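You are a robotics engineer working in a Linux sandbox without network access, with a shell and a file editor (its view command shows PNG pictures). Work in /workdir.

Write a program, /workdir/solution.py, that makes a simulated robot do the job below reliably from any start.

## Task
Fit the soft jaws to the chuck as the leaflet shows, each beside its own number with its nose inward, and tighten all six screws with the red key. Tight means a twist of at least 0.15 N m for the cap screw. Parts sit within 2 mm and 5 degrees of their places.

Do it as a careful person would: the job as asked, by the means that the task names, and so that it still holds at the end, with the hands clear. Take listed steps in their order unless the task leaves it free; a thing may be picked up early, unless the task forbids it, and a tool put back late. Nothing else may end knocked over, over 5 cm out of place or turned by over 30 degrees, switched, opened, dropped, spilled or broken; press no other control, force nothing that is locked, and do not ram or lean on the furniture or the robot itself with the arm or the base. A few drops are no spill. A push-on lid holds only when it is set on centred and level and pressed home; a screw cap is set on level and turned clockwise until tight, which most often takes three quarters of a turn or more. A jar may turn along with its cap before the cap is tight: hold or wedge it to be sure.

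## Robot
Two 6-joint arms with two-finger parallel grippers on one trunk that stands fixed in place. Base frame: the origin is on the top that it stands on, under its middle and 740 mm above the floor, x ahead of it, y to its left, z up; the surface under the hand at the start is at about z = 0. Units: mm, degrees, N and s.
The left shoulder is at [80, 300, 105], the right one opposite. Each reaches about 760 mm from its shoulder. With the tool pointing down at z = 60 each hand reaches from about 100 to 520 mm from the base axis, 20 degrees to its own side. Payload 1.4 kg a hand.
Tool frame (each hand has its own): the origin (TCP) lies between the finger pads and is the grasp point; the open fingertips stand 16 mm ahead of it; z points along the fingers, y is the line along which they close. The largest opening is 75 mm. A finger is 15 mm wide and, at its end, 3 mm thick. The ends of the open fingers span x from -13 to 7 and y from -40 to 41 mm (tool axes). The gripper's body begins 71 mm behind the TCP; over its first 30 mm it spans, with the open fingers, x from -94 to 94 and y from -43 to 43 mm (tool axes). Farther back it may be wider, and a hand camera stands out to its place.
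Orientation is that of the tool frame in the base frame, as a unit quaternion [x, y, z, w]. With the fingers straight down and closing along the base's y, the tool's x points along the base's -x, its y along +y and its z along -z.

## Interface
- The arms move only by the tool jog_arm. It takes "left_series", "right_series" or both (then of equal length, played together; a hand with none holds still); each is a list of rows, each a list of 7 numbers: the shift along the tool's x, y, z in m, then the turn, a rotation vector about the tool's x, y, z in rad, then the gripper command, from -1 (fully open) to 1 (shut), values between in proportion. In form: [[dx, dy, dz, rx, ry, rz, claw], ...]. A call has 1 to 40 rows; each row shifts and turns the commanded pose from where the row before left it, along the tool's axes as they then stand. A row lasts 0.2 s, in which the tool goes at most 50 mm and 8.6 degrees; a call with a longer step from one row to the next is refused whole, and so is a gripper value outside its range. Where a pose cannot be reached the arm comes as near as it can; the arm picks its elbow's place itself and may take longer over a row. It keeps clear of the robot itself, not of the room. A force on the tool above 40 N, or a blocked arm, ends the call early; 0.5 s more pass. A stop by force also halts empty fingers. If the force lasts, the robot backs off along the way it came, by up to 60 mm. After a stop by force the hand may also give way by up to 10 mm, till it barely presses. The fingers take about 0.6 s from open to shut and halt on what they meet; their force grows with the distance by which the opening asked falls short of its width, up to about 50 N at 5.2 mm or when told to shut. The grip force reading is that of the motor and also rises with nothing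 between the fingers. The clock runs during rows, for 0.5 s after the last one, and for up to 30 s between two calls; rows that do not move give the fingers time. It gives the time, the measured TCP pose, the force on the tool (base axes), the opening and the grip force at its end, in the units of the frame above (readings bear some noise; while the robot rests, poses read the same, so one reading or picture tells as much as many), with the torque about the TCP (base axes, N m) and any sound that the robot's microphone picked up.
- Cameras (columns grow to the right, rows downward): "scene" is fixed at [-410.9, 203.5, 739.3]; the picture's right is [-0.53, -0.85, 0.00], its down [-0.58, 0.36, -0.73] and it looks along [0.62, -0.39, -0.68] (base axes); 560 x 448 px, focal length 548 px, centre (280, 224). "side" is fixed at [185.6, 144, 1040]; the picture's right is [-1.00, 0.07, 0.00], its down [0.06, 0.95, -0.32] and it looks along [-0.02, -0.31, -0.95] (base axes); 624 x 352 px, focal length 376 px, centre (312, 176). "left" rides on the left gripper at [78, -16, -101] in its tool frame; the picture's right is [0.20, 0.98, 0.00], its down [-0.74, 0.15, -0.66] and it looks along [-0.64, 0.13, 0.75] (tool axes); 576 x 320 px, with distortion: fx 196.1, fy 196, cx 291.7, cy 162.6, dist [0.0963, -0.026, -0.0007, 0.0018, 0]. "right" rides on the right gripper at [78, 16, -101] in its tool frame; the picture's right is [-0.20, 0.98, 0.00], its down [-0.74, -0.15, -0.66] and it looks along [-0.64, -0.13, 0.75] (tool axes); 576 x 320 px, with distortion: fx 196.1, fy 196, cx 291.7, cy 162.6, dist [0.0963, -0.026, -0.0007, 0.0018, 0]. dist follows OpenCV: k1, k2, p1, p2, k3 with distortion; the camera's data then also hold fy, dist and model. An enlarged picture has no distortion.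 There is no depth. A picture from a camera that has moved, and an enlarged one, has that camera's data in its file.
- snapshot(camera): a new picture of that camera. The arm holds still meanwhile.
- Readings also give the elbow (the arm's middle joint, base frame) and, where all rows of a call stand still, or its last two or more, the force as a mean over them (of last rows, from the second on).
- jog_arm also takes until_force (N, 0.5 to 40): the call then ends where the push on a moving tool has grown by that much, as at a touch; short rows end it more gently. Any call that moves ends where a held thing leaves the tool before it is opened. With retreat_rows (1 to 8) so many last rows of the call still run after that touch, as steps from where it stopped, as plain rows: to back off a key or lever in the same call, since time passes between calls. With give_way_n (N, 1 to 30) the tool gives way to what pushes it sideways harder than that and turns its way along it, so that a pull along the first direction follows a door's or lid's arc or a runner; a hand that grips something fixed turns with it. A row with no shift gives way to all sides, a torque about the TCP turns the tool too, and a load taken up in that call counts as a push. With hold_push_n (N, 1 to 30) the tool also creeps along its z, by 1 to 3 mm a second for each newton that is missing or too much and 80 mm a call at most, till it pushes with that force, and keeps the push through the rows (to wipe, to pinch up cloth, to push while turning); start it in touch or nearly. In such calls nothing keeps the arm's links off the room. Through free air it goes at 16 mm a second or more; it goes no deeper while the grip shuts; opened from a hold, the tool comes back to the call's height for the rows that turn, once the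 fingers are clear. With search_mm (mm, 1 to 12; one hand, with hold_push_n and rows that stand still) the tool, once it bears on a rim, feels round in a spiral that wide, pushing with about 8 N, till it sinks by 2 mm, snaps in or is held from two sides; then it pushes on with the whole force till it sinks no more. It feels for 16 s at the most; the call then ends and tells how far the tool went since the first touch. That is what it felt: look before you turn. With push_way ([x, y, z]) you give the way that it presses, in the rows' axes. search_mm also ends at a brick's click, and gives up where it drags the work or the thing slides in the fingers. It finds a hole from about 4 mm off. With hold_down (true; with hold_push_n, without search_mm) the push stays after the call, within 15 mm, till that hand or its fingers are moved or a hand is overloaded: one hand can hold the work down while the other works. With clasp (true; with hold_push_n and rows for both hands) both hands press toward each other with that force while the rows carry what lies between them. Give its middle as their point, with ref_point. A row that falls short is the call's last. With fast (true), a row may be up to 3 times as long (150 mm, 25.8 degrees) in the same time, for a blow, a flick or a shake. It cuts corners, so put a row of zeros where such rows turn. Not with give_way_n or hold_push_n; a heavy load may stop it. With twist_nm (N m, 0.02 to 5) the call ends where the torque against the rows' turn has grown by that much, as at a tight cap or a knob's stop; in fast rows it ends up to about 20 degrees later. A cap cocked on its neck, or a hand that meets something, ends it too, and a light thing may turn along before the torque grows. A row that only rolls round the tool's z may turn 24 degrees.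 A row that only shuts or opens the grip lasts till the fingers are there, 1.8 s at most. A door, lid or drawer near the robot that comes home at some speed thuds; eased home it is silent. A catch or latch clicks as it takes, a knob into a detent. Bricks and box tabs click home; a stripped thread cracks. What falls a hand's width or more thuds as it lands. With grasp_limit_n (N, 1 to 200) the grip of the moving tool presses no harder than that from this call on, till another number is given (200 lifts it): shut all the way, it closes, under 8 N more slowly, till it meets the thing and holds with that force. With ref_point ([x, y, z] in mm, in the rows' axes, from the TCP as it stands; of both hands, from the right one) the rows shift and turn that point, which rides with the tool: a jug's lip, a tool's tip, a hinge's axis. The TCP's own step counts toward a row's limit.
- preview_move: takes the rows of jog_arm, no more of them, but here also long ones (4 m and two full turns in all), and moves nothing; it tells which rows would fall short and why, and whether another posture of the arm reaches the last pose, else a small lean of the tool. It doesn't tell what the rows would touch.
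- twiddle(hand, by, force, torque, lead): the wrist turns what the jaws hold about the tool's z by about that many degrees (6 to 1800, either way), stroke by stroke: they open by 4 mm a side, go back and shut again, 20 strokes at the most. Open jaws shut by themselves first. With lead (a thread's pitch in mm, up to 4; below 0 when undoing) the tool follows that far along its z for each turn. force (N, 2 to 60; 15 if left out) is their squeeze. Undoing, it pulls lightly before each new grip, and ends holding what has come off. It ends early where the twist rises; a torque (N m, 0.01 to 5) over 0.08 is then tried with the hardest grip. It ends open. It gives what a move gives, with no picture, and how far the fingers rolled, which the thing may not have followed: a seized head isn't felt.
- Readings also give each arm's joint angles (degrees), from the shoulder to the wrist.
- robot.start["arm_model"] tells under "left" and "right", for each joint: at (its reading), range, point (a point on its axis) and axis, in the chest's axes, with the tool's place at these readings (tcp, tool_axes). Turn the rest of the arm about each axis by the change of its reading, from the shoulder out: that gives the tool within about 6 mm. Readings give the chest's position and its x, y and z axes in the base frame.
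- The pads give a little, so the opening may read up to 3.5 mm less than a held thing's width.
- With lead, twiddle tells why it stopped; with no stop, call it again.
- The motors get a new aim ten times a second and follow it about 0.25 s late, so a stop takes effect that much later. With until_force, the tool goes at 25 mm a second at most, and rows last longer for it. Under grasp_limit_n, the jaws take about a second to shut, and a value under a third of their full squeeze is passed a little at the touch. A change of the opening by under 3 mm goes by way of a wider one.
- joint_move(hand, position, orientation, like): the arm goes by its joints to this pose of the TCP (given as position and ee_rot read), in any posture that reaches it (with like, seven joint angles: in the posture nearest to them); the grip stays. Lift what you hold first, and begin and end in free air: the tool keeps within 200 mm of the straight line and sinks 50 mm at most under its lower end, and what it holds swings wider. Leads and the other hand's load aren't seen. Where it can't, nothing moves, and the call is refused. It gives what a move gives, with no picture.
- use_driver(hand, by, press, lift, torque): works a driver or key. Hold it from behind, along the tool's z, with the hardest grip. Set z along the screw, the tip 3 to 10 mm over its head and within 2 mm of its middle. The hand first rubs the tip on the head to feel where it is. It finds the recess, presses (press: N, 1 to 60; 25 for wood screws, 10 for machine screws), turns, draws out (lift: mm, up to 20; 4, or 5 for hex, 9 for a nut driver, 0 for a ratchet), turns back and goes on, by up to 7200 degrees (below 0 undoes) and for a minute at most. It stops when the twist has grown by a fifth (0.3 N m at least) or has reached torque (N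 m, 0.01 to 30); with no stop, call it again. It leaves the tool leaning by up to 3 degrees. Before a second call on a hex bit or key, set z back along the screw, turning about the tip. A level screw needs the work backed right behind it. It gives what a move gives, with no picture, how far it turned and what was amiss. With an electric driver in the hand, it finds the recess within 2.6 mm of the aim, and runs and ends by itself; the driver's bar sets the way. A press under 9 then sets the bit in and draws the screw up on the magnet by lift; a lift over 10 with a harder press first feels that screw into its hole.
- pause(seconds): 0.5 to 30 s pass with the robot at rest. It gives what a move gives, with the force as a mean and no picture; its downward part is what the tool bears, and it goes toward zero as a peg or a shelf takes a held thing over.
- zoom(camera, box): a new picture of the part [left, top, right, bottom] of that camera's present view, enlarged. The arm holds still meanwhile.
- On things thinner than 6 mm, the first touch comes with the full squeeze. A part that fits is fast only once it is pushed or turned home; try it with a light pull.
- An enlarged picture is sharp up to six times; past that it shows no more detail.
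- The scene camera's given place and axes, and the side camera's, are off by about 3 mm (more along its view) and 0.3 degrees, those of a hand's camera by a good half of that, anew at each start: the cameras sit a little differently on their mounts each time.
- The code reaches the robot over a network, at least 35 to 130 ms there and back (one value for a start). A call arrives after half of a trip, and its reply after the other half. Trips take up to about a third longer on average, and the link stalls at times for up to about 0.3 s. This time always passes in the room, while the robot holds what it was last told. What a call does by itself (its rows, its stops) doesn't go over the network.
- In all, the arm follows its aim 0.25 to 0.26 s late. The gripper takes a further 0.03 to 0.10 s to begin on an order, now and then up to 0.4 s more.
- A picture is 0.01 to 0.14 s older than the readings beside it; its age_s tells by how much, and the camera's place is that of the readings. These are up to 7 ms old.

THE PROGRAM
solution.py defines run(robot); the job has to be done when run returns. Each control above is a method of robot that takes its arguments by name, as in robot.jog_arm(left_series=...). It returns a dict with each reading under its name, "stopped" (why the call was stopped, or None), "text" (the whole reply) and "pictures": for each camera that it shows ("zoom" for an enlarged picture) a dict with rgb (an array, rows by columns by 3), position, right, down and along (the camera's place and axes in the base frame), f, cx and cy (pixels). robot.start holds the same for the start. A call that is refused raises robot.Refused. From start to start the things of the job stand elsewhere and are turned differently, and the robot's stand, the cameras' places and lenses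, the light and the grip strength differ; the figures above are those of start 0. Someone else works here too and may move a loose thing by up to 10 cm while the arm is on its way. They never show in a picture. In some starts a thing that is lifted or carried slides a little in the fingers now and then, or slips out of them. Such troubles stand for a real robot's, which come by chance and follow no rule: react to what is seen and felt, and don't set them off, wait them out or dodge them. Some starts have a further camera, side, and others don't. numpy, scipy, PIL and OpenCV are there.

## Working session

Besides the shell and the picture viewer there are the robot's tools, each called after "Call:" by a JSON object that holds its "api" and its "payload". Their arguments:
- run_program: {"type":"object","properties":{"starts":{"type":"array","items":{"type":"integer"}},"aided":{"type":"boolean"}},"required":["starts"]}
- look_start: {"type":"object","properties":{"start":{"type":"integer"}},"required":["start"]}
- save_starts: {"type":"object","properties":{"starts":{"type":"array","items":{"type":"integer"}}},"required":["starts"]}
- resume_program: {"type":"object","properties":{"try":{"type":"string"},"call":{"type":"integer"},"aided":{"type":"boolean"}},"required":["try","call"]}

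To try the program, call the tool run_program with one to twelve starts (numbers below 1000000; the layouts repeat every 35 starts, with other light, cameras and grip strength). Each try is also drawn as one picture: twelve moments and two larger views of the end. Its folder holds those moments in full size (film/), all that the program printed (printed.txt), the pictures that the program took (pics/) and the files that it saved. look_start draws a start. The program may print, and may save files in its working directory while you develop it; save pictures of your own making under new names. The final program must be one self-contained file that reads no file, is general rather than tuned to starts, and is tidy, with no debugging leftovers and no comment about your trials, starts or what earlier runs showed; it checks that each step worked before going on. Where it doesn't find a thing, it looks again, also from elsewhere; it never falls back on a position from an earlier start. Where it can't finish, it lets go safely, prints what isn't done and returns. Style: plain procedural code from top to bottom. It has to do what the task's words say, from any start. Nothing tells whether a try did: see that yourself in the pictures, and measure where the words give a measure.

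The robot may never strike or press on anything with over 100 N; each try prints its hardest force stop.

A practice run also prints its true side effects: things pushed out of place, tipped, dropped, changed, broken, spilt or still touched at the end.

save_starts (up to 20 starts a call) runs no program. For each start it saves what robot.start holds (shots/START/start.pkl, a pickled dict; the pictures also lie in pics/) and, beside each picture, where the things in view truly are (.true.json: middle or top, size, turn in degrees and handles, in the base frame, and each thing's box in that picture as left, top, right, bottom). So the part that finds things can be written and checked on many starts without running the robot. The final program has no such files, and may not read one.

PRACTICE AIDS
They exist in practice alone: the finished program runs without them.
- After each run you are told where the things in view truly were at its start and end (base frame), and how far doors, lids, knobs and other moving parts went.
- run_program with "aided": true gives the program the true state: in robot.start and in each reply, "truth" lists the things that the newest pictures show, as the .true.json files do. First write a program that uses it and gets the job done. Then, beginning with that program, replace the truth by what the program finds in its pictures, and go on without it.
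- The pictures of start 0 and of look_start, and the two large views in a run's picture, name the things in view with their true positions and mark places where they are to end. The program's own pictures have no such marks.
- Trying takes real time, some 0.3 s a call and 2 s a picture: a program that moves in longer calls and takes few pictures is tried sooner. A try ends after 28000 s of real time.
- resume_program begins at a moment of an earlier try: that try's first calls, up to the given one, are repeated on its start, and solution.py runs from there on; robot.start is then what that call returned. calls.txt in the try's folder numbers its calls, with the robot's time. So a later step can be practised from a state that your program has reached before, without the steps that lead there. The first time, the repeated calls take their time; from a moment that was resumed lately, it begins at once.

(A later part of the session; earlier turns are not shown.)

```bash
cd /workdir; cat dev/m3.py dev/m4.py dev/m6.py
```

```text
from m2 import *

# ---------------------------------------------------------------- the things of the job
# Each thing has an outline for the cameras and solids (frame, half sides, corner radius) for the planner.

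CHUCK_TOP, SEAT, HOLE = 55.5, 6.5, 13.
SCREW, SHANK, KEY = 35., 27., 110.
PLATE, BLOCK = 6., 20.
BLOCK_HOLES = np.c_[tuple(grid((-45, 0, 45), (-25, 25), (BLOCK,)))]
RED, TAN = HUES[0], (.8, .2, -1)


def solid(middle, half, radius=0., R=np.eye(3)):
    return frame(middle, R), np.array(half, float), radius


def post(radius, low, high):
    return solid((0, 0, (low + high) / 2), (radius, radius, (high - low) / 2), radius)


def rod(a, b, radius):
    way = unit(b - a)
    side = unit(np.cross(way, [.3, .9, .1]))
    return solid((a + b) / 2, (radius, radius, np.linalg.norm(b - a) / 2 + radius / 2), radius, np.c_[side, np.cross(way, side), way])


def make_chuck(pose):
    rows, solids = [], [post(82.5, -CHUCK_TOP, 0), solid((0, 0, PLATE / 2 - CHUCK_TOP), (95, 95, PLATE / 2))]
    for k in range(3):
        rows += [patch(polar(62, 30 + 120 * k), (10, 0, 0), (0, 9, 0), HUES[k]), ring(polar(58, 78 + 120 * k), 7.5, DARK),
                 ring((0, 0, -.8), 82.5, ANY, 14, 120 * k + 14, 120 * k + 106)]
        rows += [ring(polar(r, 120 * k, 8), 3.45, DARK, 10) for r in (42, 68)]
        solids.append(solid(polar(55, 120 * k, 4), (28, 13, 4), 0, spin(2, 120 * k * DEG)))
    return Bag(kind="chuck", pose=pose, outline=np.vstack(rows), solids=solids)


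def seat_of(chuck, k):
    return chuck.pose @ flat(*polar(55, 120 * k, SEAT), 120 * k + 180)


def make_jaw(k, pose):
    """Its origin lies under the middle between the holes; x points to the nose."""
    rows = [ring((x, 0, 30), 8, ANY, 16) for x in (-HOLE, HOLE)]
    rows += [patch((0, 0, 30), (4.8, 0, 0), (0, 9.9, 0), HUES[k]), patch((3.4, 0, 30), (29.6, 0, 0), (0, 13.1, 0), ANY, 8, (1, 2, 3)),
             patch((-26.1, 0, 17.3), (0, -12, 0), (0, 0, 11.8), HUES[k]), segment((43, -5, 24.5), (43, 5, 24.5), (1, 0, 0), ANY, 3, UP)]
    for s in (-1, 1):
        rows += [patch((0, s * 13.1, 16.5), (-s * 9, 0, 0), (0, 0, 8.9), HUES[k], 5),
                 segment((-26, s * 13.1, .6), (25, s * 13.1, .6), -UP, ANY, 6, (0, s, 0)),
                 segment((-26.1, s * 13.1, 4), (-26.1, s * 13.1, 30), (-1, 0, 0), ANY, 5, (0, s, 0)),
                 segment((33, s * 13.1, 24.5), (43, s * 5, 24.5), (.6, s * .8, 0), ANY, 4, UP),
                 segment((33, s * 13.1, 4), (43, s * 5, 4), -UP, ANY, 4, (.6, s * .8, 0))]
    return Bag(kind="jaw", number=k, pose=pose, placed=False, outline=np.vstack(rows), solids=[solid((3.5, 0, 15), (29.5, 13, 15)), solid((34, 0, 14.5), (9, 9, 10.5), 5)])


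def screw_outline(sunk, eye):
    """A screw with its tip at the origin, of which the lowest part may be out of sight."""
    if sunk > SHANK:
        return drum(eye, 6.42, sunk, SCREW, DARK, 5, (0, 1), .15)
    shank = drum(eye, 3.93, sunk, SHANK, DARK, 14, (sunk == 0, 0), .45)
    head = drum(eye, 6.42, SHANK, SCREW, DARK, 5, (1, 1), .15)
    return np.vstack([unless_overlapped(shank, eye, in_drum(7, SHANK - .5, SCREW)), unless_overlapped(head, eye, in_drum(4.5, 0, SHANK - 1))])


def make_screw(pose, sunk=0.):
    return Bag(kind="screw", pose=pose, sunk=sunk, placed=False, outline=partial(screw_outline, sunk), solids=[post(4, 0, SHANK), post(6.5, SHANK, SCREW)])


def key_outline(sunk, eye):
    """The key with its tip at the origin and its handle along x. Drawn out, it shows only the near end of its handle."""
    middle, half = np.array([0, 0, KEY - 9.7]), np.array([40, 8.8, 9.7])

    def in_handle(P):
        return (np.abs(P - middle) < half).all(-1)
    handle = unless_overlapped(rounded_box(eye, middle, half, 4.8, RED, (14, 6, 6)), eye, in_drum(7.5, 79.5, 90))
    return np.vstack([handle if sunk else handle[handle[:, 0] < -18],
                      unless_overlapped(drum(eye, 7, 79.5, 90, RED, 5, (1, 0), .3), eye, in_handle),
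                      unless_overlapped(barrel(eye, 3.3, sunk, 79, ANY, 24), eye, lambda P: in_handle(P) | in_drum(7.5, 79.5, 92)(P))])


def make_key(pose, sunk=0.):
    return Bag(kind="key", pose=pose, outline=partial(key_outline, sunk), solids=[post(3.5, 0, 80), post(7, 80, 92), solid((0, 0, KEY - 10), (40, 9, 10))])


def make_holder(key):
    return Bag(kind="holder", pose=key.pose @ frame(-10 * UP), solids=[solid((0, 0, 22), (24, 24, 23))])


def make_block(pose):
    """The wooden block with six holes for screws."""
    rows = [patch((0, 0, BLOCK), (68.5, 0, 0), (0, 49.5, 0), TAN, 12)] + [ring(hole, 4.2, DARK, 8) for hole in BLOCK_HOLES]
    return Bag(kind="block", pose=pose, outline=np.vstack(rows), solids=[solid((0, 0, BLOCK / 2), (70, 50, BLOCK / 2))])


def make_leaflet(pose, berth):
    """A folded card that stands like a roof; its ridge runs along x."""
    return Bag(kind="leaflet", pose=pose, berth=berth, solids=[solid((0, s * 38, 130), (218, 10, 143), 0, spin(0, s * 20 * DEG)) for s in (-1, 1)])


def corners(thing, pose=None):
    """Points whose hull holds the thing."""
    points = []
    for T, half, radius in thing.solids:
        a, z = grid(np.arange(22.5, 360, 45) * DEG, (-half[2], half[2]))
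        out = np.c_[np.cos(a), np.sin(a)]
        points.append(apply(T, np.c_[np.sign(out) * (half[:2] - radius) + 1.08 * radius * out, z]))
    return apply(thing.pose if pose is None else pose, np.vstack(points))


def middle_of(thing):
    points = corners(thing, np.eye(4))
    return apply(thing.pose, (points.min(0) + points.max(0)) / 2)


def cover_thing(picture, thing, margin=2.):
    for part in thing.solids:
        cover(picture, corners(Bag(pose=thing.pose, solids=[part])), margin * picture.f / 150)


def view(arm, points, pad=8, hide=()):
    """An enlarged picture of these points, with the hand, its load and the given things masked."""
    picture = prepare(look(arm, points, pad), arm.mount)
    for thing in hide:
        cover_thing(picture, thing)
    return picture


def outline_points(thing):
    return apply(thing.pose, thing.outline[:, :3]) if thing.kind == "chuck" else corners(thing)


# ---------------------------------------------------------------- calibration
# The joints read a few degrees off. Sightings of one fixed thing from many sides tell by how much.

def note_sighting(arm, picture, found):
    seen = inverse(picture.pose) @ found.pose
    tool = inverse(arm.mount @ seen)
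    lever = np.block([[tool[:3, :3], np.cross(tool[:3, 3], tool[:3, :3].T).T], [np.zeros((3, 3)), tool[:3, :3]]])
    scatter = 2 * np.linalg.inv(found.information) + lever @ np.diag([.4 ** 2] * 3 + [(.15 * DEG) ** 2] * 3) @ lever.T
    arm.samples.append((picture.q, seen, np.linalg.inv(np.linalg.cholesky(scatter))))


def calibrate(arm, thing, height):
    q, seen, whiten = (np.array(a) for a in zip(*arm.samples))
    x, y = thing.pose[:2, 3]
    guess = flat(x, y, height, yaw_of(thing.pose))
    spread = np.array([.3, 1, 1.5, 3, 3, 3, .01, .3, .3, .7, .7, .01, 2, 2, 2, .3, .3, .3, 50, 50, 5, 20])

    def misses(v, lenience):
        arm.bias, arm.sag = v[:6] * DEG, v[6:12] * DEG
        arm.mount = arm.stated_mount @ nudge(np.r_[v[12:15], v[15:18] * DEG])
        thing.pose, arm.lift = guess @ flat(v[18], v[19], 0, v[21]), v[20]
        D = inverse(true_pose(arm, q) @ arm.mount @ seen) @ thing.pose
        e = np.einsum("nij,nj->ni", whiten, np.c_[D[:, :3, 3], turn_of(D[:, :3, :3])])
        size = np.linalg.norm(e, axis=1, keepdims=True)
        return np.r_[(e / np.sqrt(1 + lenience * size ** 2)).ravel(), v / spread]
    v = np.zeros(len(spread))
    for lenience in (0, 1 / 36):
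        v = least_squares(misses, v, x_scale=spread, max_nfev=20, args=(lenience,)).x
    misses(v, lenience)
from m3 import *

# ---------------------------------------------------------------- keeping clear


def hand_beads(arm, gap):
    """Balls (x, y, z, radius) that fill the hand, in the tool's frame."""
    beads = []
    for z, back in ((15.5, -6), (11, -12), (6, -18), (0, -25), (-8, -35), (-17, -47), (-27, -60), (-38, -92)):
        r = 1.5 + (15.5 - z) * .16
        beads += [(x, s * (gap / 2 + r), z, r) for s in (-1, 1) for x in np.linspace(back + r, 6.5 - r, 3 + (back < -20) + (back < -50))]
    wide = max(43, gap / 2 + 24) - 15
    beads += [(x, y, -61, 17) for x, y in zip(*grid(np.linspace(-82, -7, 4), np.linspace(-wide, wide, 4)))]
    beads += [(-44, 0, z, 36) for z in (-100, -135, -170)]
    eye = arm.stated_mount[:3, 3]
    return np.array(beads + [(*(eye + [7, 0, -4]), 24), (45, eye[1], -112, 16), (12, eye[1] / 2, -112, 18)])


def thing_beads(thing, pose):
    beads = []
    for T, half, _ in thing.solids:
        axis, r = np.argmax(half), np.sort(half)[1]
        along = np.linspace(r - half[axis], half[axis] - r, int(half[axis] / max(r, 5)) + 2)
        beads.append(np.c_[apply(pose @ T, along[:, None] * np.eye(3)[axis]), np.full(len(along), r)])
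    return np.vstack(beads)


def distance(points, things):
    """From each point to the nearest of these things, up to 100 mm."""
    flat_points = points.reshape(-1, 3)
    nearest = np.full(len(flat_points), 100.)
    for thing in things:
        hull = corners(thing)
        near = np.nonzero(((flat_points > hull.min(0) - 100) & (flat_points < hull.max(0) + 100)).all(1))[0]
        for T, half, radius in thing.solids:
            p = np.abs(apply(inverse(thing.pose @ T), flat_points[near])) - half
            a, b = p[:, 0] + radius, p[:, 1] + radius
            side = np.hypot(np.maximum(a, 0), np.maximum(b, 0)) + np.minimum(np.maximum(a, b), 0) - radius
            d = np.hypot(np.maximum(side, 0), np.maximum(p[:, 2], 0)) + np.minimum(np.maximum(side, p[:, 2]), 0)
            nearest[near] = np.minimum(nearest[near], d - getattr(thing, "berth", 0))
    return nearest.reshape(points.shape[:-1])


def arm_beads(arm, q):
    """Balls along the links behind the hand, in the room."""
    T, shoulder, elbow, hinge, wrist, _ = forward(arm, q + arm.bias, True)
    places = [wrist, hinge] + [hinge + (elbow - hinge) * k / 4 for k in range(1, 5)] + [(elbow + shoulder) / 2]
    return np.stack(places, -2), np.array([42, 45, 40, 40, 40, 48, 45])


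def arm_as_thing(arm):
    T, shoulder, elbow, hinge, wrist, _ = forward(arm, arm.q + arm.bias, True)
    hand = (T @ frame((0, 0, -90)), np.array([100., 65, 108]), 0.)
    return Bag(kind="arm", pose=np.eye(4), berth=25, solids=[rod(np.r_[arm.base, 0], shoulder, 50), rod(shoulder, elbow, 45), rod(elbow, hinge, 45), rod(hinge, wrist, 45), hand])


def make_mast():
    """The post that leans back between the arms, with the room that the robot keeps round it."""
    foot, lean = np.array([8., 0, 60]), np.array([-188., 0, 420])
    return Bag(kind="mast", pose=np.eye(4), berth=5, solids=[solid((-6, 0, 30), (57, 57, 30), 57), rod(foot, foot + lean, 28), rod(foot + .55 * lean, foot + lean, 70)])


def clearance(arm, q, gap=None, skip=(), load=True, floor=0.):
    """Room in mm between the arm at each of these joint readings and everything known."""
    q = np.atleast_2d(q)
    beads = hand_beads(arm, arm.gap if gap is None else gap)
    if arm.held and load:
        beads = np.vstack([beads, thing_beads(arm.held, arm.grip)])
    links, radii = arm_beads(arm, q)
    points = np.concatenate([apply(true_pose(arm, q), beads[:, :3]), links], 1)
    things = [t for t in arm.things if t is not arm.held and not any(t is s for s in skip)] + [arm_as_thing(arm.other)]
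    own = np.hypot(np.linalg.norm(points[..., :2] - arm.base, axis=-1), np.maximum(points[..., 2] - 85, 0)) - 80
    own[:, len(beads):] = 200
    free = (np.minimum(np.minimum(distance(points, things), points[..., 2] - floor), own) - np.r_[beads[:, 3], radii]).min(1)
    return np.min([free] + [span(q, blocked) - 4 for blocked in arm.blocked], 0)


def rate(arm, poses, gap=None, skip=(), load=True, floor=0.):
    """For each pose, the degrees to the joints' limits and the room around the arm (-99: out of reach)."""
    q = joints_for(arm, poses)
    spare = np.where(np.linalg.norm((true_pose(arm, q) - poses)[:, :3, 3], axis=1) < 1, room(q), -99)
    free = np.full(len(q), -99.)
    if (spare > 0).any():
        free[spare > 0] = clearance(arm, q[spare > 0], gap, skip, load, floor)
    return spare, free


def span(a, b):
    return np.abs((a - b) * [2.5, 2.5, 2, 1.2, 1, .8]).max(-1) / DEG


def way_is_free(arm, a, b, margin, ends):
    """Near its ends a way need not be roomier than they are."""
    n = int(span(a, b) / 4) + 2
    s = np.linspace(0, 1, n + 1)[1:-1]
    need = np.minimum(margin, np.minimum(ends[0] - 2 + .2 * s * span(a, b), ends[1] - 2 + .2 * (1 - s) * span(a, b)))
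    return (clearance(arm, a + s[:, None] * (b - a), floor=arm.floor) >= need).all()


def route(arm, goal, margin=22):
    """Joint aims that lead from here to the goal without touching anything."""
    ends = np.array([arm.q, goal])
    free = clearance(arm, ends, floor=arm.floor)
    if way_is_free(arm, arm.q, goal, margin, free):
        return [goal]
    rng, T = arm.dice, true_pose(arm, ends)
    raised = np.concatenate([frame(rng.normal(0, 12, (40, 3)) + rng.uniform(15, 130, (40, 1)) * UP) @ t for t in T])
    mixed = ends[0] + rng.uniform(-.1, 1.1, (220, 1)) * (ends[1] - ends[0]) + rng.normal(0, [15, 20, 20, 25, 15, 20], (220, 6)) * DEG
    nodes = np.clip(np.vstack([joints_for(arm, raised), mixed - [0, 15 * DEG, 0, 0, 0, 0]]), LOW + DEG, HIGH - DEG)
    nodes = nodes[clearance(arm, nodes, floor=arm.floor) > margin + 3]
    nodes = nodes[np.argsort(span(nodes, ends[0]) + span(nodes, ends[1]))][:110]
    outward, inward = [], []
    for node in nodes:
        leaves, arrives = (way_is_free(arm, ends[k], node, margin, (free[k], 99)) for k in (0, 1))
        if leaves and arrives:
            return [node, goal]
        for a, b in [(node, b) for b in inward[:6] if leaves] + [(a, node) for a in outward[:6] if arrives]:
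            if way_is_free(arm, a, b, margin, (99, 99)):
                return [a, b, goal]
        outward, inward = outward + [node] * int(leaves), inward + [node] * int(arrives)
    if margin > 8:
        return route(arm, goal, margin / 2)
    raise Trouble("no free way for the " + arm.hand + " arm")


# ---------------------------------------------------------------- moving


def eased(start, aims, pace):
    """The way through these aims in steps of about pace degrees that begin and end gently."""
    path = np.array([start] + list(aims))
    along = np.r_[0, np.cumsum(span(path[1:], path[:-1]) + 1e-6)]
    n = int(along[-1] / pace) + 3
    steps = np.minimum(np.minimum(np.arange(1, n + 1), np.arange(n, 0, -1)) / 2.5, 1)
    at = np.union1d(np.cumsum(steps) / steps.sum() * along[-1] * (1 - 1e-9), along[1:-1])
    return np.stack([np.interp(at, along, path[:, j]) for j in range(6)], 1)


def heed(arm, share):
    """In free air the readings show how far the arm's aim has crept from where it is thought to be."""
    arm.aim = arm.aim + share * (arm.q + arm.way * SLACK - arm.aim)


def travel(arm, T):
    goal = np.clip(joints_for(arm, T), LOW, HIGH)
    for _ in range(4):
        if not play(arm, eased(arm.aim, route(arm, goal), 9 if arm.held else 12)) and span(arm.q, goal) < 10:
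            return heed(arm, .7)
        dbg("travel short", (arm.q - goal) / DEG)
        arm.aim = arm.q.copy()
    raise Trouble("the " + arm.hand + " arm is blocked")


def line(arm, A, B, step):
    """Joint readings along the straight way from A to B, about step mm or degrees apart."""
    v = between(A, B)
    n = int(np.ceil(max(np.linalg.norm(v[:3]), np.linalg.norm(v[3:]) / DEG, 1e-3) / step))
    return joints_for(arm, np.array([A @ nudge(v * k / n) for k in range(1, n + 1)]))


def levers(arm, q, point):
    """How a point of the tool moves (mm) and turns (rad) per radian of each joint."""
    T, moved = true_pose(arm, q), true_pose(arm, q + 1e-5 * np.eye(6))
    return np.c_[apply(moved, np.array([point], float))[:, 0] - apply(T, point), turn_of(moved[:, :3, :3] @ T[:3, :3].T)].T / 1e-5


def pressing(arm, q, point):
    """The change of aim, a millimetre deep, that pushes this point of the tool straight down."""
    rise = levers(arm, q, point)[2]
    return -rise * GIVE / (rise ** 2 @ GIVE)


def with_lead(arm, path):
    """Aims that run ahead of the path by as much as the joints' friction holds them back."""
    aims, way, last = [], arm.way, arm.aim - arm.way * SLACK
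    for q in path:
        way, last = np.clip(way + (q - last) / (.5 * SLACK), -1, 1), q
        aims.append(np.clip(q + way * SLACK, LOW - DEG, HIGH + DEG))
    return aims, way


def aimed_pose(arm):
    return true_pose(arm, arm.aim - arm.way * SLACK)


def follow(arm, path, **options):
    aims, way = with_lead(arm, path)
    stop = play(arm, aims, **options)
    arm.way = 0 * way if stop else way
    return stop


def glide(arm, T, step=8., **options):
    return follow(arm, line(arm, aimed_pose(arm), T, step), **options)


def settle(arm, T, point=(0, 0, 0), within=.8, tries=5):
    """Shake the joints free of their friction until this point of the tool rests where T puts it."""
    goal = joints_for(arm, T)
    for k in range(tries):
        play(arm, [goal + a * SLACK for a in (1.8, -1.6, 1.3, -1.1, .9, -.7, 0)])
        arm.way = np.zeros(6)
        miss = apply(true_pose(arm), point) - apply(T, point)
        if np.linalg.norm(miss * [1, 1, .4]) < within:
            break
        heed(arm, .7 if k == 0 else .4)
    return miss


def set_gap(arm, gap, **options):
    arm.claw = float(np.clip(1 - gap / 37.5, -1, 1))
    return play(arm, [arm.aim] * 2, **options)
from m5 import *

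# ---------------------------------------------------------------- holding things


def rate_stack(arm, poses, heights, gap, skip, floor=0.):
    """The least joint room and clearance over these heights above the poses."""
    ratings = np.array([rate(arm, shifted(poses, h * UP), gap, skip, False, floor) for h in heights])
    return ratings[:, 0].min(0), ratings[:, 1].min(0)


def merit(spare, free, enough=(12, 10)):
    return np.where((spare > 1.5) & (free > 1), np.minimum(spare / enough[0], 1) + np.minimum(free / enough[1], 1), -9)


def held_pose(arm):
    return true_pose(arm) @ arm.grip


def check_grip(arm, reach, spread, vague=np.zeros(6)):
    """Measure how the thing lies in the hand. Changes within vague (mm, degrees) are beyond what a picture tells."""
    thing = arm.held
    thing.pose = held_pose(arm)
    picture = prepare(look(arm, corners(thing), 8), None if thing.kind == "key" else arm.mount)
    found = locate(picture, thing, [thing.pose], reach, spread, False)
    dbg("in hand", round(found.share, 2), found.count, between(thing.pose, found.pose) / D6, found.doubt, "gap", arm.gap)
    if found.share > .55:
        change, vague = between(thing.pose, found.pose), np.array(vague) * [1, 1, 1, DEG, DEG, DEG]
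        arm.grip = arm.grip @ nudge(change - np.clip(change, -vague, vague))
    return found.share > .55


def close_on(arm, thing, pose, widths):
    """Shut the fingers on a thing that stands at this pose; their opening tells whether they have it."""
    before = arm.gap
    set_gap(arm, 0)
    dbg("grasp", thing.kind, arm.gap, arm.reading[arm.hand + "_grip_force"])
    if not widths[0] < arm.gap < widths[1]:
        set_gap(arm, before)
        glide(arm, shifted(aimed_pose(arm) @ frame((0, 0, -30)), 15 * UP))
        lose(arm, thing, "wasn't caught")
    arm.held, arm.grip, thing.width = thing, inverse(true_pose(arm)) @ pose, min(arm.gap, widths[0] + 3)


def let_go(arm, gap):
    arm.held.pose = held_pose(arm)
    arm.held = None
    set_gap(arm, gap)


def tip_of(arm):
    return held_pose(arm)[:3, 3]


def held_yaw(arm, near):
    return near + wrap(yaw_of(held_pose(arm)) - near)


def station(place, yaw, push=0., lean=0., roll=0.):
    """A pose for the held thing, with the millimetres by which to push on it there."""
    return frame(place, spin(2, yaw * DEG) @ spin(1, lean * DEG) @ spin(0, roll * DEG)), push


def steer(arm, stations, **options):
    poses, pushes = zip(*stations)
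    path = joints_for(arm, np.array(poses) @ inverse(arm.grip))
    if room(path).min() < -2.5:
        raise Trouble("the " + arm.held.kind + " can't be brought there")
    return follow(arm, [q + push * pressing(arm, q, arm.grip[:3, 3]) if push else q for q, push in zip(path, pushes)], **options)


def swing(place, start, end, pace, push=0.):
    return [station(place, yaw, push) for yaw in np.linspace(start, end, int(np.ceil(abs(end - start) / pace + .01)) + 1)[1:]]


def straight(arm, level, yaw, step=4.):
    """Stations straight up or down from where the tip is."""
    tip = tip_of(arm)
    return [station([*tip[:2], z], yaw) for z in np.linspace(tip[2], level, int(abs(level - tip[2]) / step) + 2)[1:]]


def goes_on_down(arm, level, yaw):
    """Whether a tip that is pushed on a hole's mouth at this level has found the way in."""
    tip = tip_of(arm)
    if tip[2] < level - 2.8:
        steer(arm, [station([*tip[:2], level - z], yaw, 6) for z in (2, 4, 6, 7)])
        dbg("   deeper", tip_of(arm)[2] - level)
    return tip_of(arm)[2] < level - 8


def feel_in(arm, mouth, yaw):
    """Set the tip down here and there about the mouth of a hole, till it goes in."""
    for k in range(12):
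        spot = mouth + polar(2.2 * np.sqrt(k), yaw + 137.5 * k)
        steer(arm, straight(arm, mouth[2] + 5, yaw) + [station(spot + z * UP, yaw, push) for z, push in ((5, 0), (5, 0), (3, 0), (1, 1), (0, 4), (0, 8), (0, 8))])
        dbg("   feel", k, tip_of(arm) - mouth)
        if goes_on_down(arm, mouth[2], yaw):
            return True
    return False
```

```bash
cd /workdir; cat dev/m7.py dev/m8.py dev/m9.py
```

```text
from m6 import *

# ---------------------------------------------------------------- the key

SOCKET, PROUD, PITCH = 4.3, 6.5, 1.25


def check_key(arm):
    vague = (3, 0, 0, 0, 1.5, 1)
    return check_grip(arm, 8, (5, 5, 5, 3, 3, 1), vague) or check_grip(arm, 24, (15, 5, 15, 3, 15, 1), vague)


def take_key(arm, key):
    """Hold the key deep between the fingers, along its handle, and draw it out. Returns where it stood."""
    yaw, tilt = grid((0, -8, 8, -16, 16), (50, 55, 60, 65, 70))
    R = facing(0 * tilt, tilt)
    holds, turns = frame([-12, 0, 99] - R @ [0, 0, -6], R), frame(R=spin(2, yaw * DEG))
    merits = merit(*rate_stack(arm, key.pose @ turns @ holds, (0, 25, 55), 44, [key]), (8, 10)) - np.abs(tilt - 55) / 60 - np.abs(yaw) / 40
    best = np.argmax(merits)
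    if merits[best] < -5:
        raise Trouble("the key is out of reach")
    set_gap(arm, 44)
    travel(arm, shifted(key.pose @ turns[best] @ holds[best] @ frame((0, 0, -50)), 25 * UP))
    picture, found = sight(arm, key, 16)
    dbg("key hover", yaw[best], tilt[best], found.share, found.count, between(key.pose, found.pose) / D6, found.doubt)
    if found.share < .55:
        lose(arm, key, "isn't where it was seen")
    key.pose = flat(*apply(found.pose, (0, 0, 90)) - 90 * UP, yaw_of(found.pose))
    home = key.pose @ turns[best]
    T = home @ holds[best]
    glide(arm, shifted(T, 8 * UP) @ frame((0, 0, -30)))
    heed(arm, .6)
    glide(arm, T, 5)
    close_on(arm, key, home, (14, 21))
    grasp = true_pose(arm)
    glide(arm, shifted(T, 55 * UP), 5)
    key.outline = make_key(home).outline
    if not check_key(arm):
        raise Trouble("the key didn't come along")
    key.fresh_grip = arm.grip
    return flat(*(grasp @ arm.grip)[:3, 3], yaw_of(home))


def put_key(arm, home):
    key, yaw, foot = arm.held, yaw_of(home), home[:3, 3]
    travel(arm, shifted(home, 50 * UP) @ inverse(arm.grip))
    check_key(arm)
    settle(arm, shifted(home, 41 * UP) @ inverse(arm.grip), arm.grip[:3, 3])
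    if not feel_in(arm, foot + 35 * UP, yaw):
        steer(arm, straight(arm, foot[2] + 50, yaw))
        raise Trouble("the key doesn't find its holder")
    steer(arm, straight(arm, foot[2] + .5, yaw))
    dbg("key down", tip_of(arm) - foot)
    if tip_of(arm)[2] > foot[2] + 12:
        raise Trouble("the key sticks in its holder")
    key.outline = make_key(home, 36).outline
    let_go(arm, 44)
    glide(arm, shifted(aimed_pose(arm) @ frame((0, 0, -50)), 25 * UP))


def plan_strokes(arm, head):
    """The yaws between which the arm can turn the key on this screw; they lie a multiple of 60 degrees apart."""
    turns, skip = np.arange(-80, 81, 2.5), of_kind(arm, "jaw", "screw")
    poses = frame(head, spin(2, (bearing_of(arm, head) + turns) * DEG))
    plain, leaning = (merit(*rate_stack(arm, poses @ frame(R=spin(1, lean * DEG)) @ inverse(arm.grip), heights, arm.gap, skip)) for lean, heights in ((0, (-10, 8)), (8, (4,))))
    for n in (48, 24):
        merits = [min(plain[i - n:i + 2].min(), leaning[i]) - abs(turns[i] - 1.25 * n) / 200 for i in range(n, len(turns) - 1)]
        if max(merits) > -5:
            start = bearing_of(arm, head) + turns[n + np.argmax(merits)]
            return start, start - 2.5 * n
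    raise Trouble("there is no room to turn the key")


def twist_on(arm):
    """The torque that the key's tip meets."""
    force, moment = (np.array(arm.reading[arm.hand + name], float) for name in ("_ft_force", "_moment"))
    return (moment + np.cross((true_pose(arm)[:3, 3] - tip_of(arm)) / 1000, force))[2]


def rock(place, yaw):
    return [station(place + polar(r, 90 * i), yaw + a, 12) for i, (a, r) in enumerate(zip((4, 4, -5, -5, 0), (1, 1, 1, 1, 0)))]


def is_caught(arm, yaw):
    """A tip that sits in the socket can't be swept to either side."""
    tip, ends = tip_of(arm), []
    for side in (90, -90):
        steer(arm, [station(tip + polar(4.5, yaw + side), yaw)] * 2)
        ends.append(tip_of(arm))
    dbg("      hold", (ends[0] - ends[1]).round(1), np.linalg.norm(ends[0] - ends[1]).round(1))
    return np.linalg.norm(ends[0] - ends[1]) < 4.3


def drag_in(arm, head, yaw, turns):
    """Drag the leaning tip over the head till its edge catches, then rock it upright and round till it drops."""
    way = polar(1, yaw)
    steer(arm, straight(arm, head[2] + 5, held_yaw(arm, yaw)) + swing(head + 5 * UP, held_yaw(arm, yaw), yaw, 8)
          + [station(head - 2 * way + z * UP, yaw, 0, lean) for z, lean in ((5, 4), (4, 8), (3, 8))])
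    heed(arm, .5)
    cone = [station(head + polar(2, yaw + a), yaw, 9, lean * np.cos(a * DEG), -lean * np.sin(a * DEG)) for a, lean in zip(range(0, 480, 60), np.linspace(7, 0, 8))]
    steer(arm, [station(head + x * way, yaw, push, 8) for x, push in ((-2, 3), (-2, 9), (0, 9), (2, 9), (4, 9), (4, 9))] + cone + rock(head, yaw))
    for turned in turns:
        if tip_of(arm)[2] > head[2] - 2.7:
            if not steer(arm, [station(head + polar(1, 90 * i), yaw - turned - 5.5 * i, 12) for i in range(7)], twist_nm=.25):
                steer(arm, rock(head, yaw - turned - 33))


def find_socket(arm, head, yaw, known):
    """Set the key into the screw whose head is about there; known tells that the key has just been in it."""
    spots = [(0, 0), (0, 0), (1, 2), (1, -2), (2, 0)] if known else [(0, 0), (0, 2.5), (0, -2.5), (3.5, 0), (-3.5, 0), (3, 3.5), (3, -3.5)]
    for k, (ahead, aside) in enumerate(spots):
        drag_in(arm, head + polar(ahead, yaw) + polar(aside, yaw + 90), yaw, () if known and k == 0 else (0, 33))
        miss = tip_of(arm) - head
        off, deep = np.hypot(*miss[:2]), abs(miss[2] + SOCKET) < (1.8 if known else 2.2)
        dbg("   entry", ahead, aside, spin(2, -yaw * DEG) @ miss, round(held_yaw(arm, yaw) - yaw))
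        if deep and (known and off < 3 or off < (5 if known else 8) and is_caught(arm, held_yaw(arm, yaw))):
            return
        head += .25 * UP
    steer(arm, straight(arm, head[2] + 15, held_yaw(arm, yaw)))
    raise Trouble("the key doesn't find a screw's socket")


def wring(arm, yaw, end):
    """Turn on by a little at a time, till the twist is well past what is asked."""
    tip = tip_of(arm)
    for more in (3, 6, 9, 12):
        if yaw - more > end - 4:
            steer(arm, [station(tip, yaw - more, 8)] * 2)
            dbg("   wring", more, round(twist_on(arm), 2))
            if more > 3 and twist_on(arm) > .34:
                steer(arm, [station(tip, held_yaw(arm, yaw) + 4)] * 2)
                return True
    return False


def tighten(arm, hole):
    """Turn one screw down in strokes till it is tight."""
    top = hole.jaw.pose @ frame((0, 0, 30))
    nose, place = apply(top, (27, 0, 0)) + arm.key_miss, apply(top, (hole.x, 0, 0)) + arm.key_miss
    start, end = plan_strokes(arm, place + PROUD * UP)
    travel(arm, flat(*nose + 22 * UP, start) @ inverse(arm.grip))
    check_key(arm)
    steer(arm, [station(nose + z * UP, start, push) for z, push in ((15, 0), (10, 0), (6, 0), (3, 1), (1, 4), (0, 9), (0, 9))])
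    level = tip_of(arm)[2]
    dbg("strokes", start - bearing_of(arm, place), end - bearing_of(arm, place), "touch", tip_of(arm) - nose)
    steer(arm, straight(arm, level + 13, start) + [station([*(nose + (place - nose) * s)[:2], level + 13], start) for s in (.25, .5, .75, 1)])
    if abs(level - nose[2]) > 8:
        raise Trouble("the key doesn't meet the jaw")
    head, yaw = np.r_[place[:2], level + PROUD - min(hole.turned * PITCH / 360, 5)], start
    for stroke in range(int(2400 / (start - end))):
        find_socket(arm, head, yaw, stroke > 0)
        first, before = held_yaw(arm, yaw), tip_of(arm)
        head += (before + SOCKET * UP - head) * ([.6, .6, .5] if stroke else [1, 1, .7])
        stop = steer(arm, swing(before, first, end, 7.5, 12), twist_nm=.25)
        last, after = held_yaw(arm, yaw), tip_of(arm)
        hole.turned += yaw - last if first - last > 20 else 0
        dbg("   stroke", round(hole.turned), after - place, round(after[2] - level, 1), round(last - end), round(twist_on(arm), 2), stop)
        if stop and wring(arm, last, end):
            hole.tight, arm.key_miss = True, arm.key_miss + .5 * (head - place) * [1, 1, 0]
            steer(arm, straight(arm, level + 20, held_yaw(arm, yaw)))
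            return
        if not stop and first - last > 50:
            R0, R1 = spin(2, first * DEG)[:2, :2], spin(2, last * DEG)[:2, :2]
            creep = np.clip(np.linalg.solve(R0 - R1, (after - before)[:2]) * (first - last) / 240, -1.5, 1.5)
            arm.grip = arm.grip @ frame((0, 0, 170)) @ frame(R=turn([creep[1] / 170, -creep[0] / 170, 0])) @ frame((0, 0, -170))
            head += np.r_[R0 @ creep, -.2]
        yaw = last + 60 * ((start - last + 3) // 60)
    steer(arm, straight(arm, level + 20, held_yaw(arm, yaw)))
    raise Trouble("a screw doesn't get tight")
from m7 import *

# ---------------------------------------------------------------- the jaws


def jaw_grips():
    """Poses of a jaw in the tool's frame: held by its sides, nose out or in, the hand tilted or not."""
    yaw, tilt = grid((0, 180), (0, 8, -8, 16, -16, 24, 32, 40))
    return inverse(frame((4, 0, 24), facing(yaw, tilt))), np.abs(tilt) / 100


def rate_jaw_grips(arm, jaw, poses, grips):
    """The merit of each grip at each of these poses of the jaw."""
    tools = (poses[:, None] @ inverse(grips)).reshape(-1, 4, 4)
    return merit(*rate_stack(arm, tools, (0, 45), 46, [jaw])).reshape(len(poses), -1)


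def find_jaws(right, chuck):
    """Look for the missing jaws where one was last seen, then round the chuck, with either hand."""
    if len(of_kind(right, "jaw")) == 3 or "jaw" in right.hints and survey(right, right.hints.pop("jaw"), 200, spot_jaws, 3):
        return
    if not survey(right, chuck.pose[:3, 3], 480, spot_jaws, 9):
        park(right)
        try:
            survey(right.other, np.r_[right.other.base, 0] / 3 + [50, 0, 0], 330, spot_jaws, 7)
        finally:
            park(right.other)


def take_jaw(arm, jaw, grip):
    travel(arm, shifted(jaw.pose @ inverse(grip), 50 * UP))
    set_gap(arm, 46)
    picture = view(arm, box_about(middle_of(jaw), 50, -15, 15), 4)
    found = locate(picture, jaw, [jaw.pose @ flat(0, 0, 0, yaw) for yaw in (-10, 0, 10)], 25, (20, 20, 8, 3, 3, 8))
    dbg("jaw hover", round(found.share, 2), found.count, between(jaw.pose, found.pose) / D6)
    if found.share < .62 or found.count < 45:
        lose(arm, jaw, "isn't where it was seen")
    jaw.pose = flat(*apply(found.pose, 24 * UP) - 24 * UP, yaw_of(found.pose))
    T = jaw.pose @ inverse(grip)
    if merit(*rate_stack(arm, T[None], (0, 20), 40, [jaw]))[0] < 0:
        raise Trouble("the jaw can't be gripped that way")
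    glide(arm, shifted(T, 28 * UP))
    heed(arm, .6)
    glide(arm, shifted(T, 8 * UP), 6)
    glide(arm, T, 3)
    close_on(arm, jaw, jaw.pose, (22, 29))
    stood = held_pose(arm)
    glide(arm, shifted(T, 45 * UP))
    check_jaw(arm)
    slid = between(inverse(grip), inverse(arm.grip))
    if np.linalg.norm(slid[:3]) > 9 or np.linalg.norm(slid[3:]) > 12 * DEG:
        set_down(arm, flat(*stood[:3, 3], yaw_of(stood)))
        raise Trouble("a jaw slid in the fingers")


def check_jaw(arm):
    return check_grip(arm, 5, (3, 3, 3, 3, 5, 3)) or check_grip(arm, 22, (10, 3, 10, 3, 20, 3))


def set_down(arm, pose):
    """Stand the held jaw on the table."""
    jaw, foot, yaw = arm.held, pose[:3, 3], yaw_of(pose)
    travel(arm, shifted(pose, 35 * UP) @ inverse(arm.grip))
    check_jaw(arm)
    steer(arm, [station(foot + z * UP, yaw, push) for z, push in ((30, 0), (24, 0), (18, 0), (13, 0), (9, 0), (6, 0), (3, 0), (1, 1), (0, 3), (-1, 5), (-2, 6))])
    dbg("set down", tip_of(arm) - foot)
    steer(arm, [station(tip_of(arm), yaw)])
    let_go(arm, 46)
    glide(arm, shifted(aimed_pose(arm), 45 * UP))


def shift_jaw(arm, right, jaw, seat):
    """Move a jaw to a place from which the right hand can take it to its seat, or at least take it."""
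    grips, awkward = jaw_grips()
    here, there = rate_jaw_grips(arm, jaw, jaw.pose[None], grips)[0] - awkward, rate_jaw_grips(right, jaw, seat[None], grips)[0]
    if here.max() < 0:
        raise Trouble("a jaw is out of reach")
    x, y = grid(range(120, 341, 44), range(-160, 161, 40))
    spots, others = np.c_[x, y, 0 * x], [t for t in arm.things if t is not jaw]
    spots = spots[distance(spots + 15 * UP, others) > 62]
    best = (0., None, None)
    for spot in spots[np.argsort(np.linalg.norm(spots - (jaw.pose[:3, 3] + (200, -20, 0)) / 2, axis=1))][:14]:
        poses = frame(spot, spin(2, np.arange(0, 360, 20) * DEG))
        put = np.minimum(rate_jaw_grips(arm, jaw, poses, grips[here > 0]), here[here > 0])
        again = rate_jaw_grips(right, jaw, poses, grips)
        merits = np.minimum(put.max(1), again.max(1)) + np.maximum(np.minimum(again, there).max(1), 0)
        k = np.argmax(merits)
        if merits[k] > best[0]:
            best = merits[k], poses[k], grips[here > 0][np.argmax(put[k])]
        if best[0] > 3:
            break
    dbg("shift", arm.hand, best[0], None if best[1] is None else (best[1][:3, 3], yaw_of(best[1])))
    if best[1] is None:
        raise Trouble("there is no place to turn a jaw round")
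    take_jaw(arm, jaw, best[2])
    set_down(arm, best[1])


def seat_jaw(arm, chuck):
    """Lower the held jaw on to its tongue, and see that it sits."""
    jaw = arm.held
    travel(arm, shifted(seat_of(chuck, jaw.number), 25 * UP) @ inverse(arm.grip))
    check_jaw(arm)
    jaw.pose = held_pose(arm)
    picture, found = sight(arm, chuck, 5, of_kind(arm, "jaw"))
    dbg("chuck", round(found.share, 2), found.count, between(chuck.pose, found.pose) / D6)
    seat = seat_of(found if found.share > .6 and found.count > 50 else chuck, jaw.number)
    place, yaw = seat[:3, 3], yaw_of(seat)
    steer(arm, [station(place + z * UP, yaw) for z in (20, 14, 9)])
    settle(arm, flat(*place + 8 * UP, yaw) @ inverse(arm.grip), arm.grip[:3, 3])
    steer(arm, [station(place + z * UP, yaw, push) for z, push in ((6, 0), (4, 0), (2, 0), (0, 1), (0, 4), (0, 7), (0, 7))])
    dbg("   down", between(seat, held_pose(arm)) / D6)
    for k in range(4):
        phase = 30 * np.arange(12 * k + 1, 12 * k + 13)
        steer(arm, [station(place + polar((1.5 + k) * np.sin(a * DEG), yaw + a / 2.6), yaw + (1 + k) * np.sin(1.5 * a * DEG), 8) for a in phase])
        dbg("   rubbed", between(seat, held_pose(arm)) / D6)
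        if tip_of(arm)[2] < place[2] + 1.2:
            break
    steer(arm, [station(tip_of(arm), yaw, 1)])
    let_go(arm, 42)
    glide(arm, shifted(aimed_pose(arm), 35 * UP))
    on_jaw, on_chuck = sight(arm, jaw, 5)[1], sight(arm, chuck, 5, of_kind(arm, "jaw"))[1]
    miss = between(seat_of(on_chuck, jaw.number), on_jaw.pose) / [1, 1, 1, DEG, DEG, DEG]
    dbg("seated", round(on_jaw.share, 2), round(on_chuck.share, 2), miss)
    if on_jaw.share < .55:
        lose(arm, jaw, "isn't seen on its seat")
    if (np.abs(miss) > (2, 1.5, 2, 3, 3, 3)).any():
        jaw.pose = on_jaw.pose
        raise Trouble("a jaw doesn't sit")
    jaw.pose, jaw.placed = seat_of(chuck, jaw.number), True


def fit_a_jaw(right, chuck):
    """Bring one jaw a step nearer to its seat."""
    if not right.held:
        find_jaws(right, chuck)
        grips, awkward = jaw_grips()
        loose = [jaw for jaw in of_kind(right, "jaw") if not jaw.placed]
        if not loose:
            raise Trouble("a jaw isn't found")
        merits = np.array([rate_jaw_grips(right, jaw, np.array([jaw.pose, seat_of(chuck, jaw.number)]), grips) - awkward for jaw in loose])
        both, pick = merits.min(1), merits[:, 0].max(1)
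        dbg("jaw merits", [j.number for j in loose], both.max(1), pick)
        jaw = loose[np.argmax(np.maximum(both.max(1), pick - 5))]
        if pick.max() < 0:
            return fetch_jaw(right.other, jaw, seat_of(chuck, jaw.number))
        if both.max() < 0:
            return shift_jaw(right, right, jaw, seat_of(chuck, jaw.number))
        take_jaw(right, jaw, grips[np.argmax(both[np.argmax(both.max(1))])])
    seat_jaw(right, chuck)


def fetch_jaw(left, jaw, seat):
    """The left hand brings over a jaw that the right one can't take."""
    park(left.other)
    if len(left.samples) < 3:
        survey(left, jaw.pose[:3, 3], 90, lambda *_: True, 1)
        picture, found = sight(left, jaw, 45)
        dbg("left sight", found.share, found.count, between(jaw.pose, found.pose) / D6)
        if found.share > .55:
            note_sighting(left, picture, found)
            calibrate(left, jaw, 0)
        calibrate_on(left, jaw, 0, (20, 0, 95), 6)
    try:
        shift_jaw(left, left.other, jaw, seat)
    finally:
        if left.held:
            set_down(left, flat(*tip_of(left)[:2], 0, yaw_of(held_pose(left))))
        park(left)
from m8 import *

# ---------------------------------------------------------------- the screws

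COUNTERBORE = 6.8


def mouth_of(hole):
    return apply(hole.jaw.pose, (hole.x, 0, 30))


def head_hold(angle):
    """The tool's pose in a screw's frame when the fingertips hold its head, at this angle to its axis."""
    R = facing(0, angle)
    return frame([0, 0, 31.5] - R @ [0, 0, 11], R)


def plan_put(arm, hole, hold):
    """The best yaw at which to bring a screw so held into this hole: (merit, yaw)."""
    turns = np.arange(-150, 151, 10)
    yaws = bearing_of(arm, mouth_of(hole)) + turns
    poses = frame(mouth_of(hole), spin(2, yaws * DEG)) @ hold
    across = np.abs(np.sin((yaws - yaw_of(hole.jaw.pose)) * DEG))
    merits = merit(*rate_stack(arm, poses, (18, -20), 20, [hole.jaw]), (12, 8)) - np.abs(turns) / 600 - across / 5
    return merits.max(), yaws[np.argmax(merits)]


def plan_pick(arm, screw, hole):
    """The best way to take this screw, for that hole if one is given: (merit, its pose turned to the hand, hold, opening)."""
    poses, best = screw.pose @ frame(R=spin(2, np.arange(0, 360, 7.5) * DEG)), (-5., None, None, None)
    for angle in (10, 20, 0, 30, 40, 50, 60, 70, -15, -30, -40, -50, -60) + (() if hole else (80, 90, 100, 110, -70, -80, -90, -100)):
        hold, awkward = head_hold(angle), abs(angle - 10) / 100 if hole else 0
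        put = -9 if 2 - awkward < best[0] else plan_put(arm, hole, hold)[0] if hole else 2
        for gap in (30, 21) if put - awkward > best[0] else ():
            tools = poses @ hold
            aside = np.abs(joints_for(arm, tools)[:, 5]) / DEG / 500 + 2 * np.abs(tools[:, 2, 1]) + (30 - gap) / 60
            merits = np.minimum(merit(*rate_stack(arm, tools, (0, 40), gap, [screw], -4), (10, 8)) - aside, put) - awkward
            if merits.max() > best[0]:
                best = merits.max(), poses[np.argmax(merits)], hold, gap
    return best


def inspect_screw(arm, screw, hover):
    """Look at a screw from aside and from the hover pose, and make out anew how it rests."""
    point, pictures = middle_of(screw), []
    sides = frame(point, spin(2, np.array([50, -50, 35, -35, 20, -20]) * DEG)) @ frame(15 * UP - point) @ hover
    spare, free = rate(arm, sides)
    for T in list(sides[(spare > 1) & (free > 10)][:1]) + [hover]:
        travel(arm, T)
        pictures.append(view(arm, box_about(point, 30, -5, 5), 2))
    seen = make_out_screw(arm, pictures, point, 16)
    if not seen or distance(middle_of(seen), [s for s in of_kind(arm, "screw") if s is not screw]) < 2:
        lose(arm, screw, "isn't where it was seen")
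    vars(screw).update(vars(seen))


def take_screw(arm, screw, hole):
    for _ in range(3):
        merit_of_it, pose, hold, gap = plan_pick(arm, screw, hole)
        if pose is None:
            raise Trouble("a screw is out of reach")
        dbg("pick", round(merit_of_it, 2), pose[:3, 3], joints_for(arm, pose @ hold) / DEG, "angle", round(np.arcsin(hold[0, 2]) / DEG), gap)
        set_gap(arm, 44)
        inspect_screw(arm, screw, shifted(pose @ hold, 45 * UP))
        bend = np.cross(pose[:3, 2], screw.pose[:3, 2])
        if np.linalg.norm(bend) < 14 * DEG and pose[:3, 2] @ screw.pose[:3, 2] > 0:
            pose = frame(screw.pose[:3, 3], turn(bend) @ pose[:3, :3])
            if merit(*rate_stack(arm, (pose @ hold)[None], (0, 20), gap - 4, [screw], -7))[0] > 0:
                break
    else:
        raise Trouble("a screw can't be gripped")
    T = pose @ hold
    set_gap(arm, gap)
    glide(arm, shifted(T, 16 * UP))
    settle(arm, shifted(T, 16 * UP), (0, 0, 11), 1.)
    glide(arm, T, 3)
    dbg("at grasp", between(T, true_pose(arm)) / D6)
    close_on(arm, screw, pose, (9.3, 14.5))
    arm.grip = inverse(frame(hold[:3, 3] + (inverse(pose) @ true_pose(arm) - hold)[:3, 3] * [1, 0, 1], hold[:3, :3]))
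    glide(arm, shifted(T, 45 * UP))
    vars(screw).update(vars(make_screw(pose)))
    check_screw(arm)
    return pose


def check_screw(arm):
    return check_grip(arm, 4, (.7, .5, .7, 1, 1.5, 1)) or check_grip(arm, 10, (4, .5, 4, 1, 15, 1))


def peck_in(arm, floor, yaw):
    """Set the tip on the floor of the counterbore, each time where the hole is likeliest to be, till it goes in."""
    ray = unit(tip_of(arm) - (true_pose(arm) @ arm.mount)[:3, 3])
    errors = arm.dice.normal(0, .7, (1500, 3)) + arm.dice.normal(0, 1.3, (1500, 1)) * ray
    near = np.linalg.norm(errors[:300, None, :2] - errors[:, :2], axis=2) < 1
    belief, drift = np.ones(len(errors)), np.zeros(3)
    for k in range(9):
        guess = floor - np.r_[errors[np.argmax(near @ belief), :2], belief @ errors[:, 2] / belief.sum()]
        spot = guess - drift
        steer(arm, straight(arm, spot[2] + 3.5, yaw))
        settle(arm, flat(*spot + 3.5 * UP, yaw) @ inverse(arm.grip), arm.grip[:3, 3], .6, 2)
        above = tip_of(arm)  # DBG
        steer(arm, [station(spot + z * UP, yaw, push) for z, push in ((2, 0), (.5, 1), (0, 4), (0, 7), (0, 7))])
        tip = tip_of(arm)
        dbg("   peck", k, *[spin(2, -yaw * DEG) @ (p - floor) for p in (guess, above, tip)])
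        if goes_on_down(arm, spot[2], yaw):
            return True
        miss = tip + errors - floor
        belief *= (np.exp(-(miss[:, 2] / 1.2) ** 2 / (k + 1)) + .02) * np.where(np.hypot(miss[:, 0], miss[:, 1]) < 1, .2, 1)
        drift += .4 * np.clip(tip - guess, -1, 1) * [1, 1, 0]
    return False


def put_screw(arm, hole):
    """Feel the held screw into its hole, let it drop home and see that it is there."""
    screw, jaw = arm.held, hole.jaw
    worth, yaw = plan_put(arm, hole, inverse(arm.grip))
    if worth < -5:
        raise Trouble("a screw can't be brought to its hole")
    travel(arm, flat(*mouth_of(hole) + 18 * UP, yaw) @ inverse(arm.grip))
    check_screw(arm)
    screw.pose = held_pose(arm)
    found = sight(arm, jaw, 4, of_kind(arm, "screw"))[1]
    dbg("jaw", round(worth, 2), round(found.share, 2), found.count, between(jaw.pose, found.pose) / D6, "yaw", round(wrap(yaw - yaw_of(jaw.pose))))
    mouth = apply(found.pose, (hole.x, 0, 30)) if found.share > .6 and found.count > 40 else mouth_of(hole)
    steer(arm, [station(mouth + z * UP, yaw) for z in (13, 8, 4)])
    settle(arm, flat(*mouth + 4 * UP, yaw) @ inverse(arm.grip), arm.grip[:3, 3])
    if not peck_in(arm, mouth - COUNTERBORE * UP, yaw):
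        steer(arm, straight(arm, mouth[2] + 18, yaw))
        raise Trouble("a screw doesn't find its hole")
    steer(arm, straight(arm, mouth[2] - 19, yaw))
    dbg("   release", spin(2, -yaw * DEG) @ (tip_of(arm) - mouth))
    let_go(arm, 21)
    glide(arm, shifted(aimed_pose(arm), 20 * UP))
    vars(screw).update(vars(make_screw(frame(mouth_of(hole) + (PROUD - SCREW) * UP), SCREW - PROUD)))
    screw.placed, hole.screw = True, screw
    set_gap(arm, 44)
    picture, on_jaw = sight(arm, jaw, 4, of_kind(arm, "screw"))
    found = locate(prepare(picture, arm.mount), screw, [on_jaw.pose @ frame((hole.x, 0, 30 + PROUD - SCREW))], 1, (.5, .5, 2, 1, 1, 1), False)
    dbg("   in hole", round(on_jaw.share, 2), between(jaw.pose, on_jaw.pose) / D6, round(found.share, 2), found.count, (inverse(on_jaw.pose) @ found.pose)[:3, 3], darkness(picture, Bag(**{**vars(screw), "pose": found.pose})))


def turn_screw(arm, screw, hole):
    """Lay a screw down again in the open, turned so that it can be taken for its hole."""
    lying = take_screw(arm, screw, None)
    spots = np.r_[arm.base, 0] + polar(*grid(range(300, 481, 45), range(-40, 21, 10)), 5.4)
    spots = spots[np.argsort(np.linalg.norm(spots - lying[:3, 3], axis=1) / 8 - distance(spots, [t for t in arm.things if t is not screw]))]
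    heading = np.arctan2(lying[1, 2], lying[0, 2]) / DEG
    level = frame(R=spin(1, 84 * DEG - np.arccos(lying[2, 2])) @ spin(2, -heading * DEG) @ lying[:3, :3]) @ frame(-17.5 * UP)
    for spot in spots[:6]:
        for yaw in bearing_of(arm, spot) + np.array([180, 205, 155, 230, 130]):
            pose = flat(*spot, yaw) @ level
            T = pose @ inverse(arm.grip)
            if merit(*rate_stack(arm, T[None], (0, 40), 24, [], -5))[0] > 0 and plan_pick(arm, make_screw(pose), hole)[0] > 0:
                travel(arm, shifted(T, 40 * UP))
                glide(arm, shifted(T, 10 * UP))
                glide(arm, T, 2.5)
                let_go(arm, 24)
                return glide(arm, shifted(T, 40 * UP))


def find_screws(arm, chuck):
    """Look for the missing screws where one was last seen, then all about."""
    if "screw" not in arm.hints or not survey(arm, arm.hints.pop("screw"), 200, spot_screws, 4):
        survey(arm, np.mean([t.pose[:3, 3] for t in of_kind(arm, "chuck", "block")], 0), 430, spot_screws, 12)


def set_a_screw(arm, chuck, hole):
    if not arm.held:
        if len(of_kind(arm, "screw")) < 6:
            find_screws(arm, chuck)
        loose = [screw for screw in of_kind(arm, "screw") if not screw.placed]
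        if not loose:
            raise Trouble("a screw isn't found")
        merits = [plan_pick(arm, screw, hole)[0] + arm.dice.uniform(0, .2) for screw in loose]
        if max(merits) < -4:
            return turn_screw(arm, loose[np.argmax(merits)], hole)
        take_screw(arm, loose[np.argmax(merits)], hole)
    put_screw(arm, hole)
```

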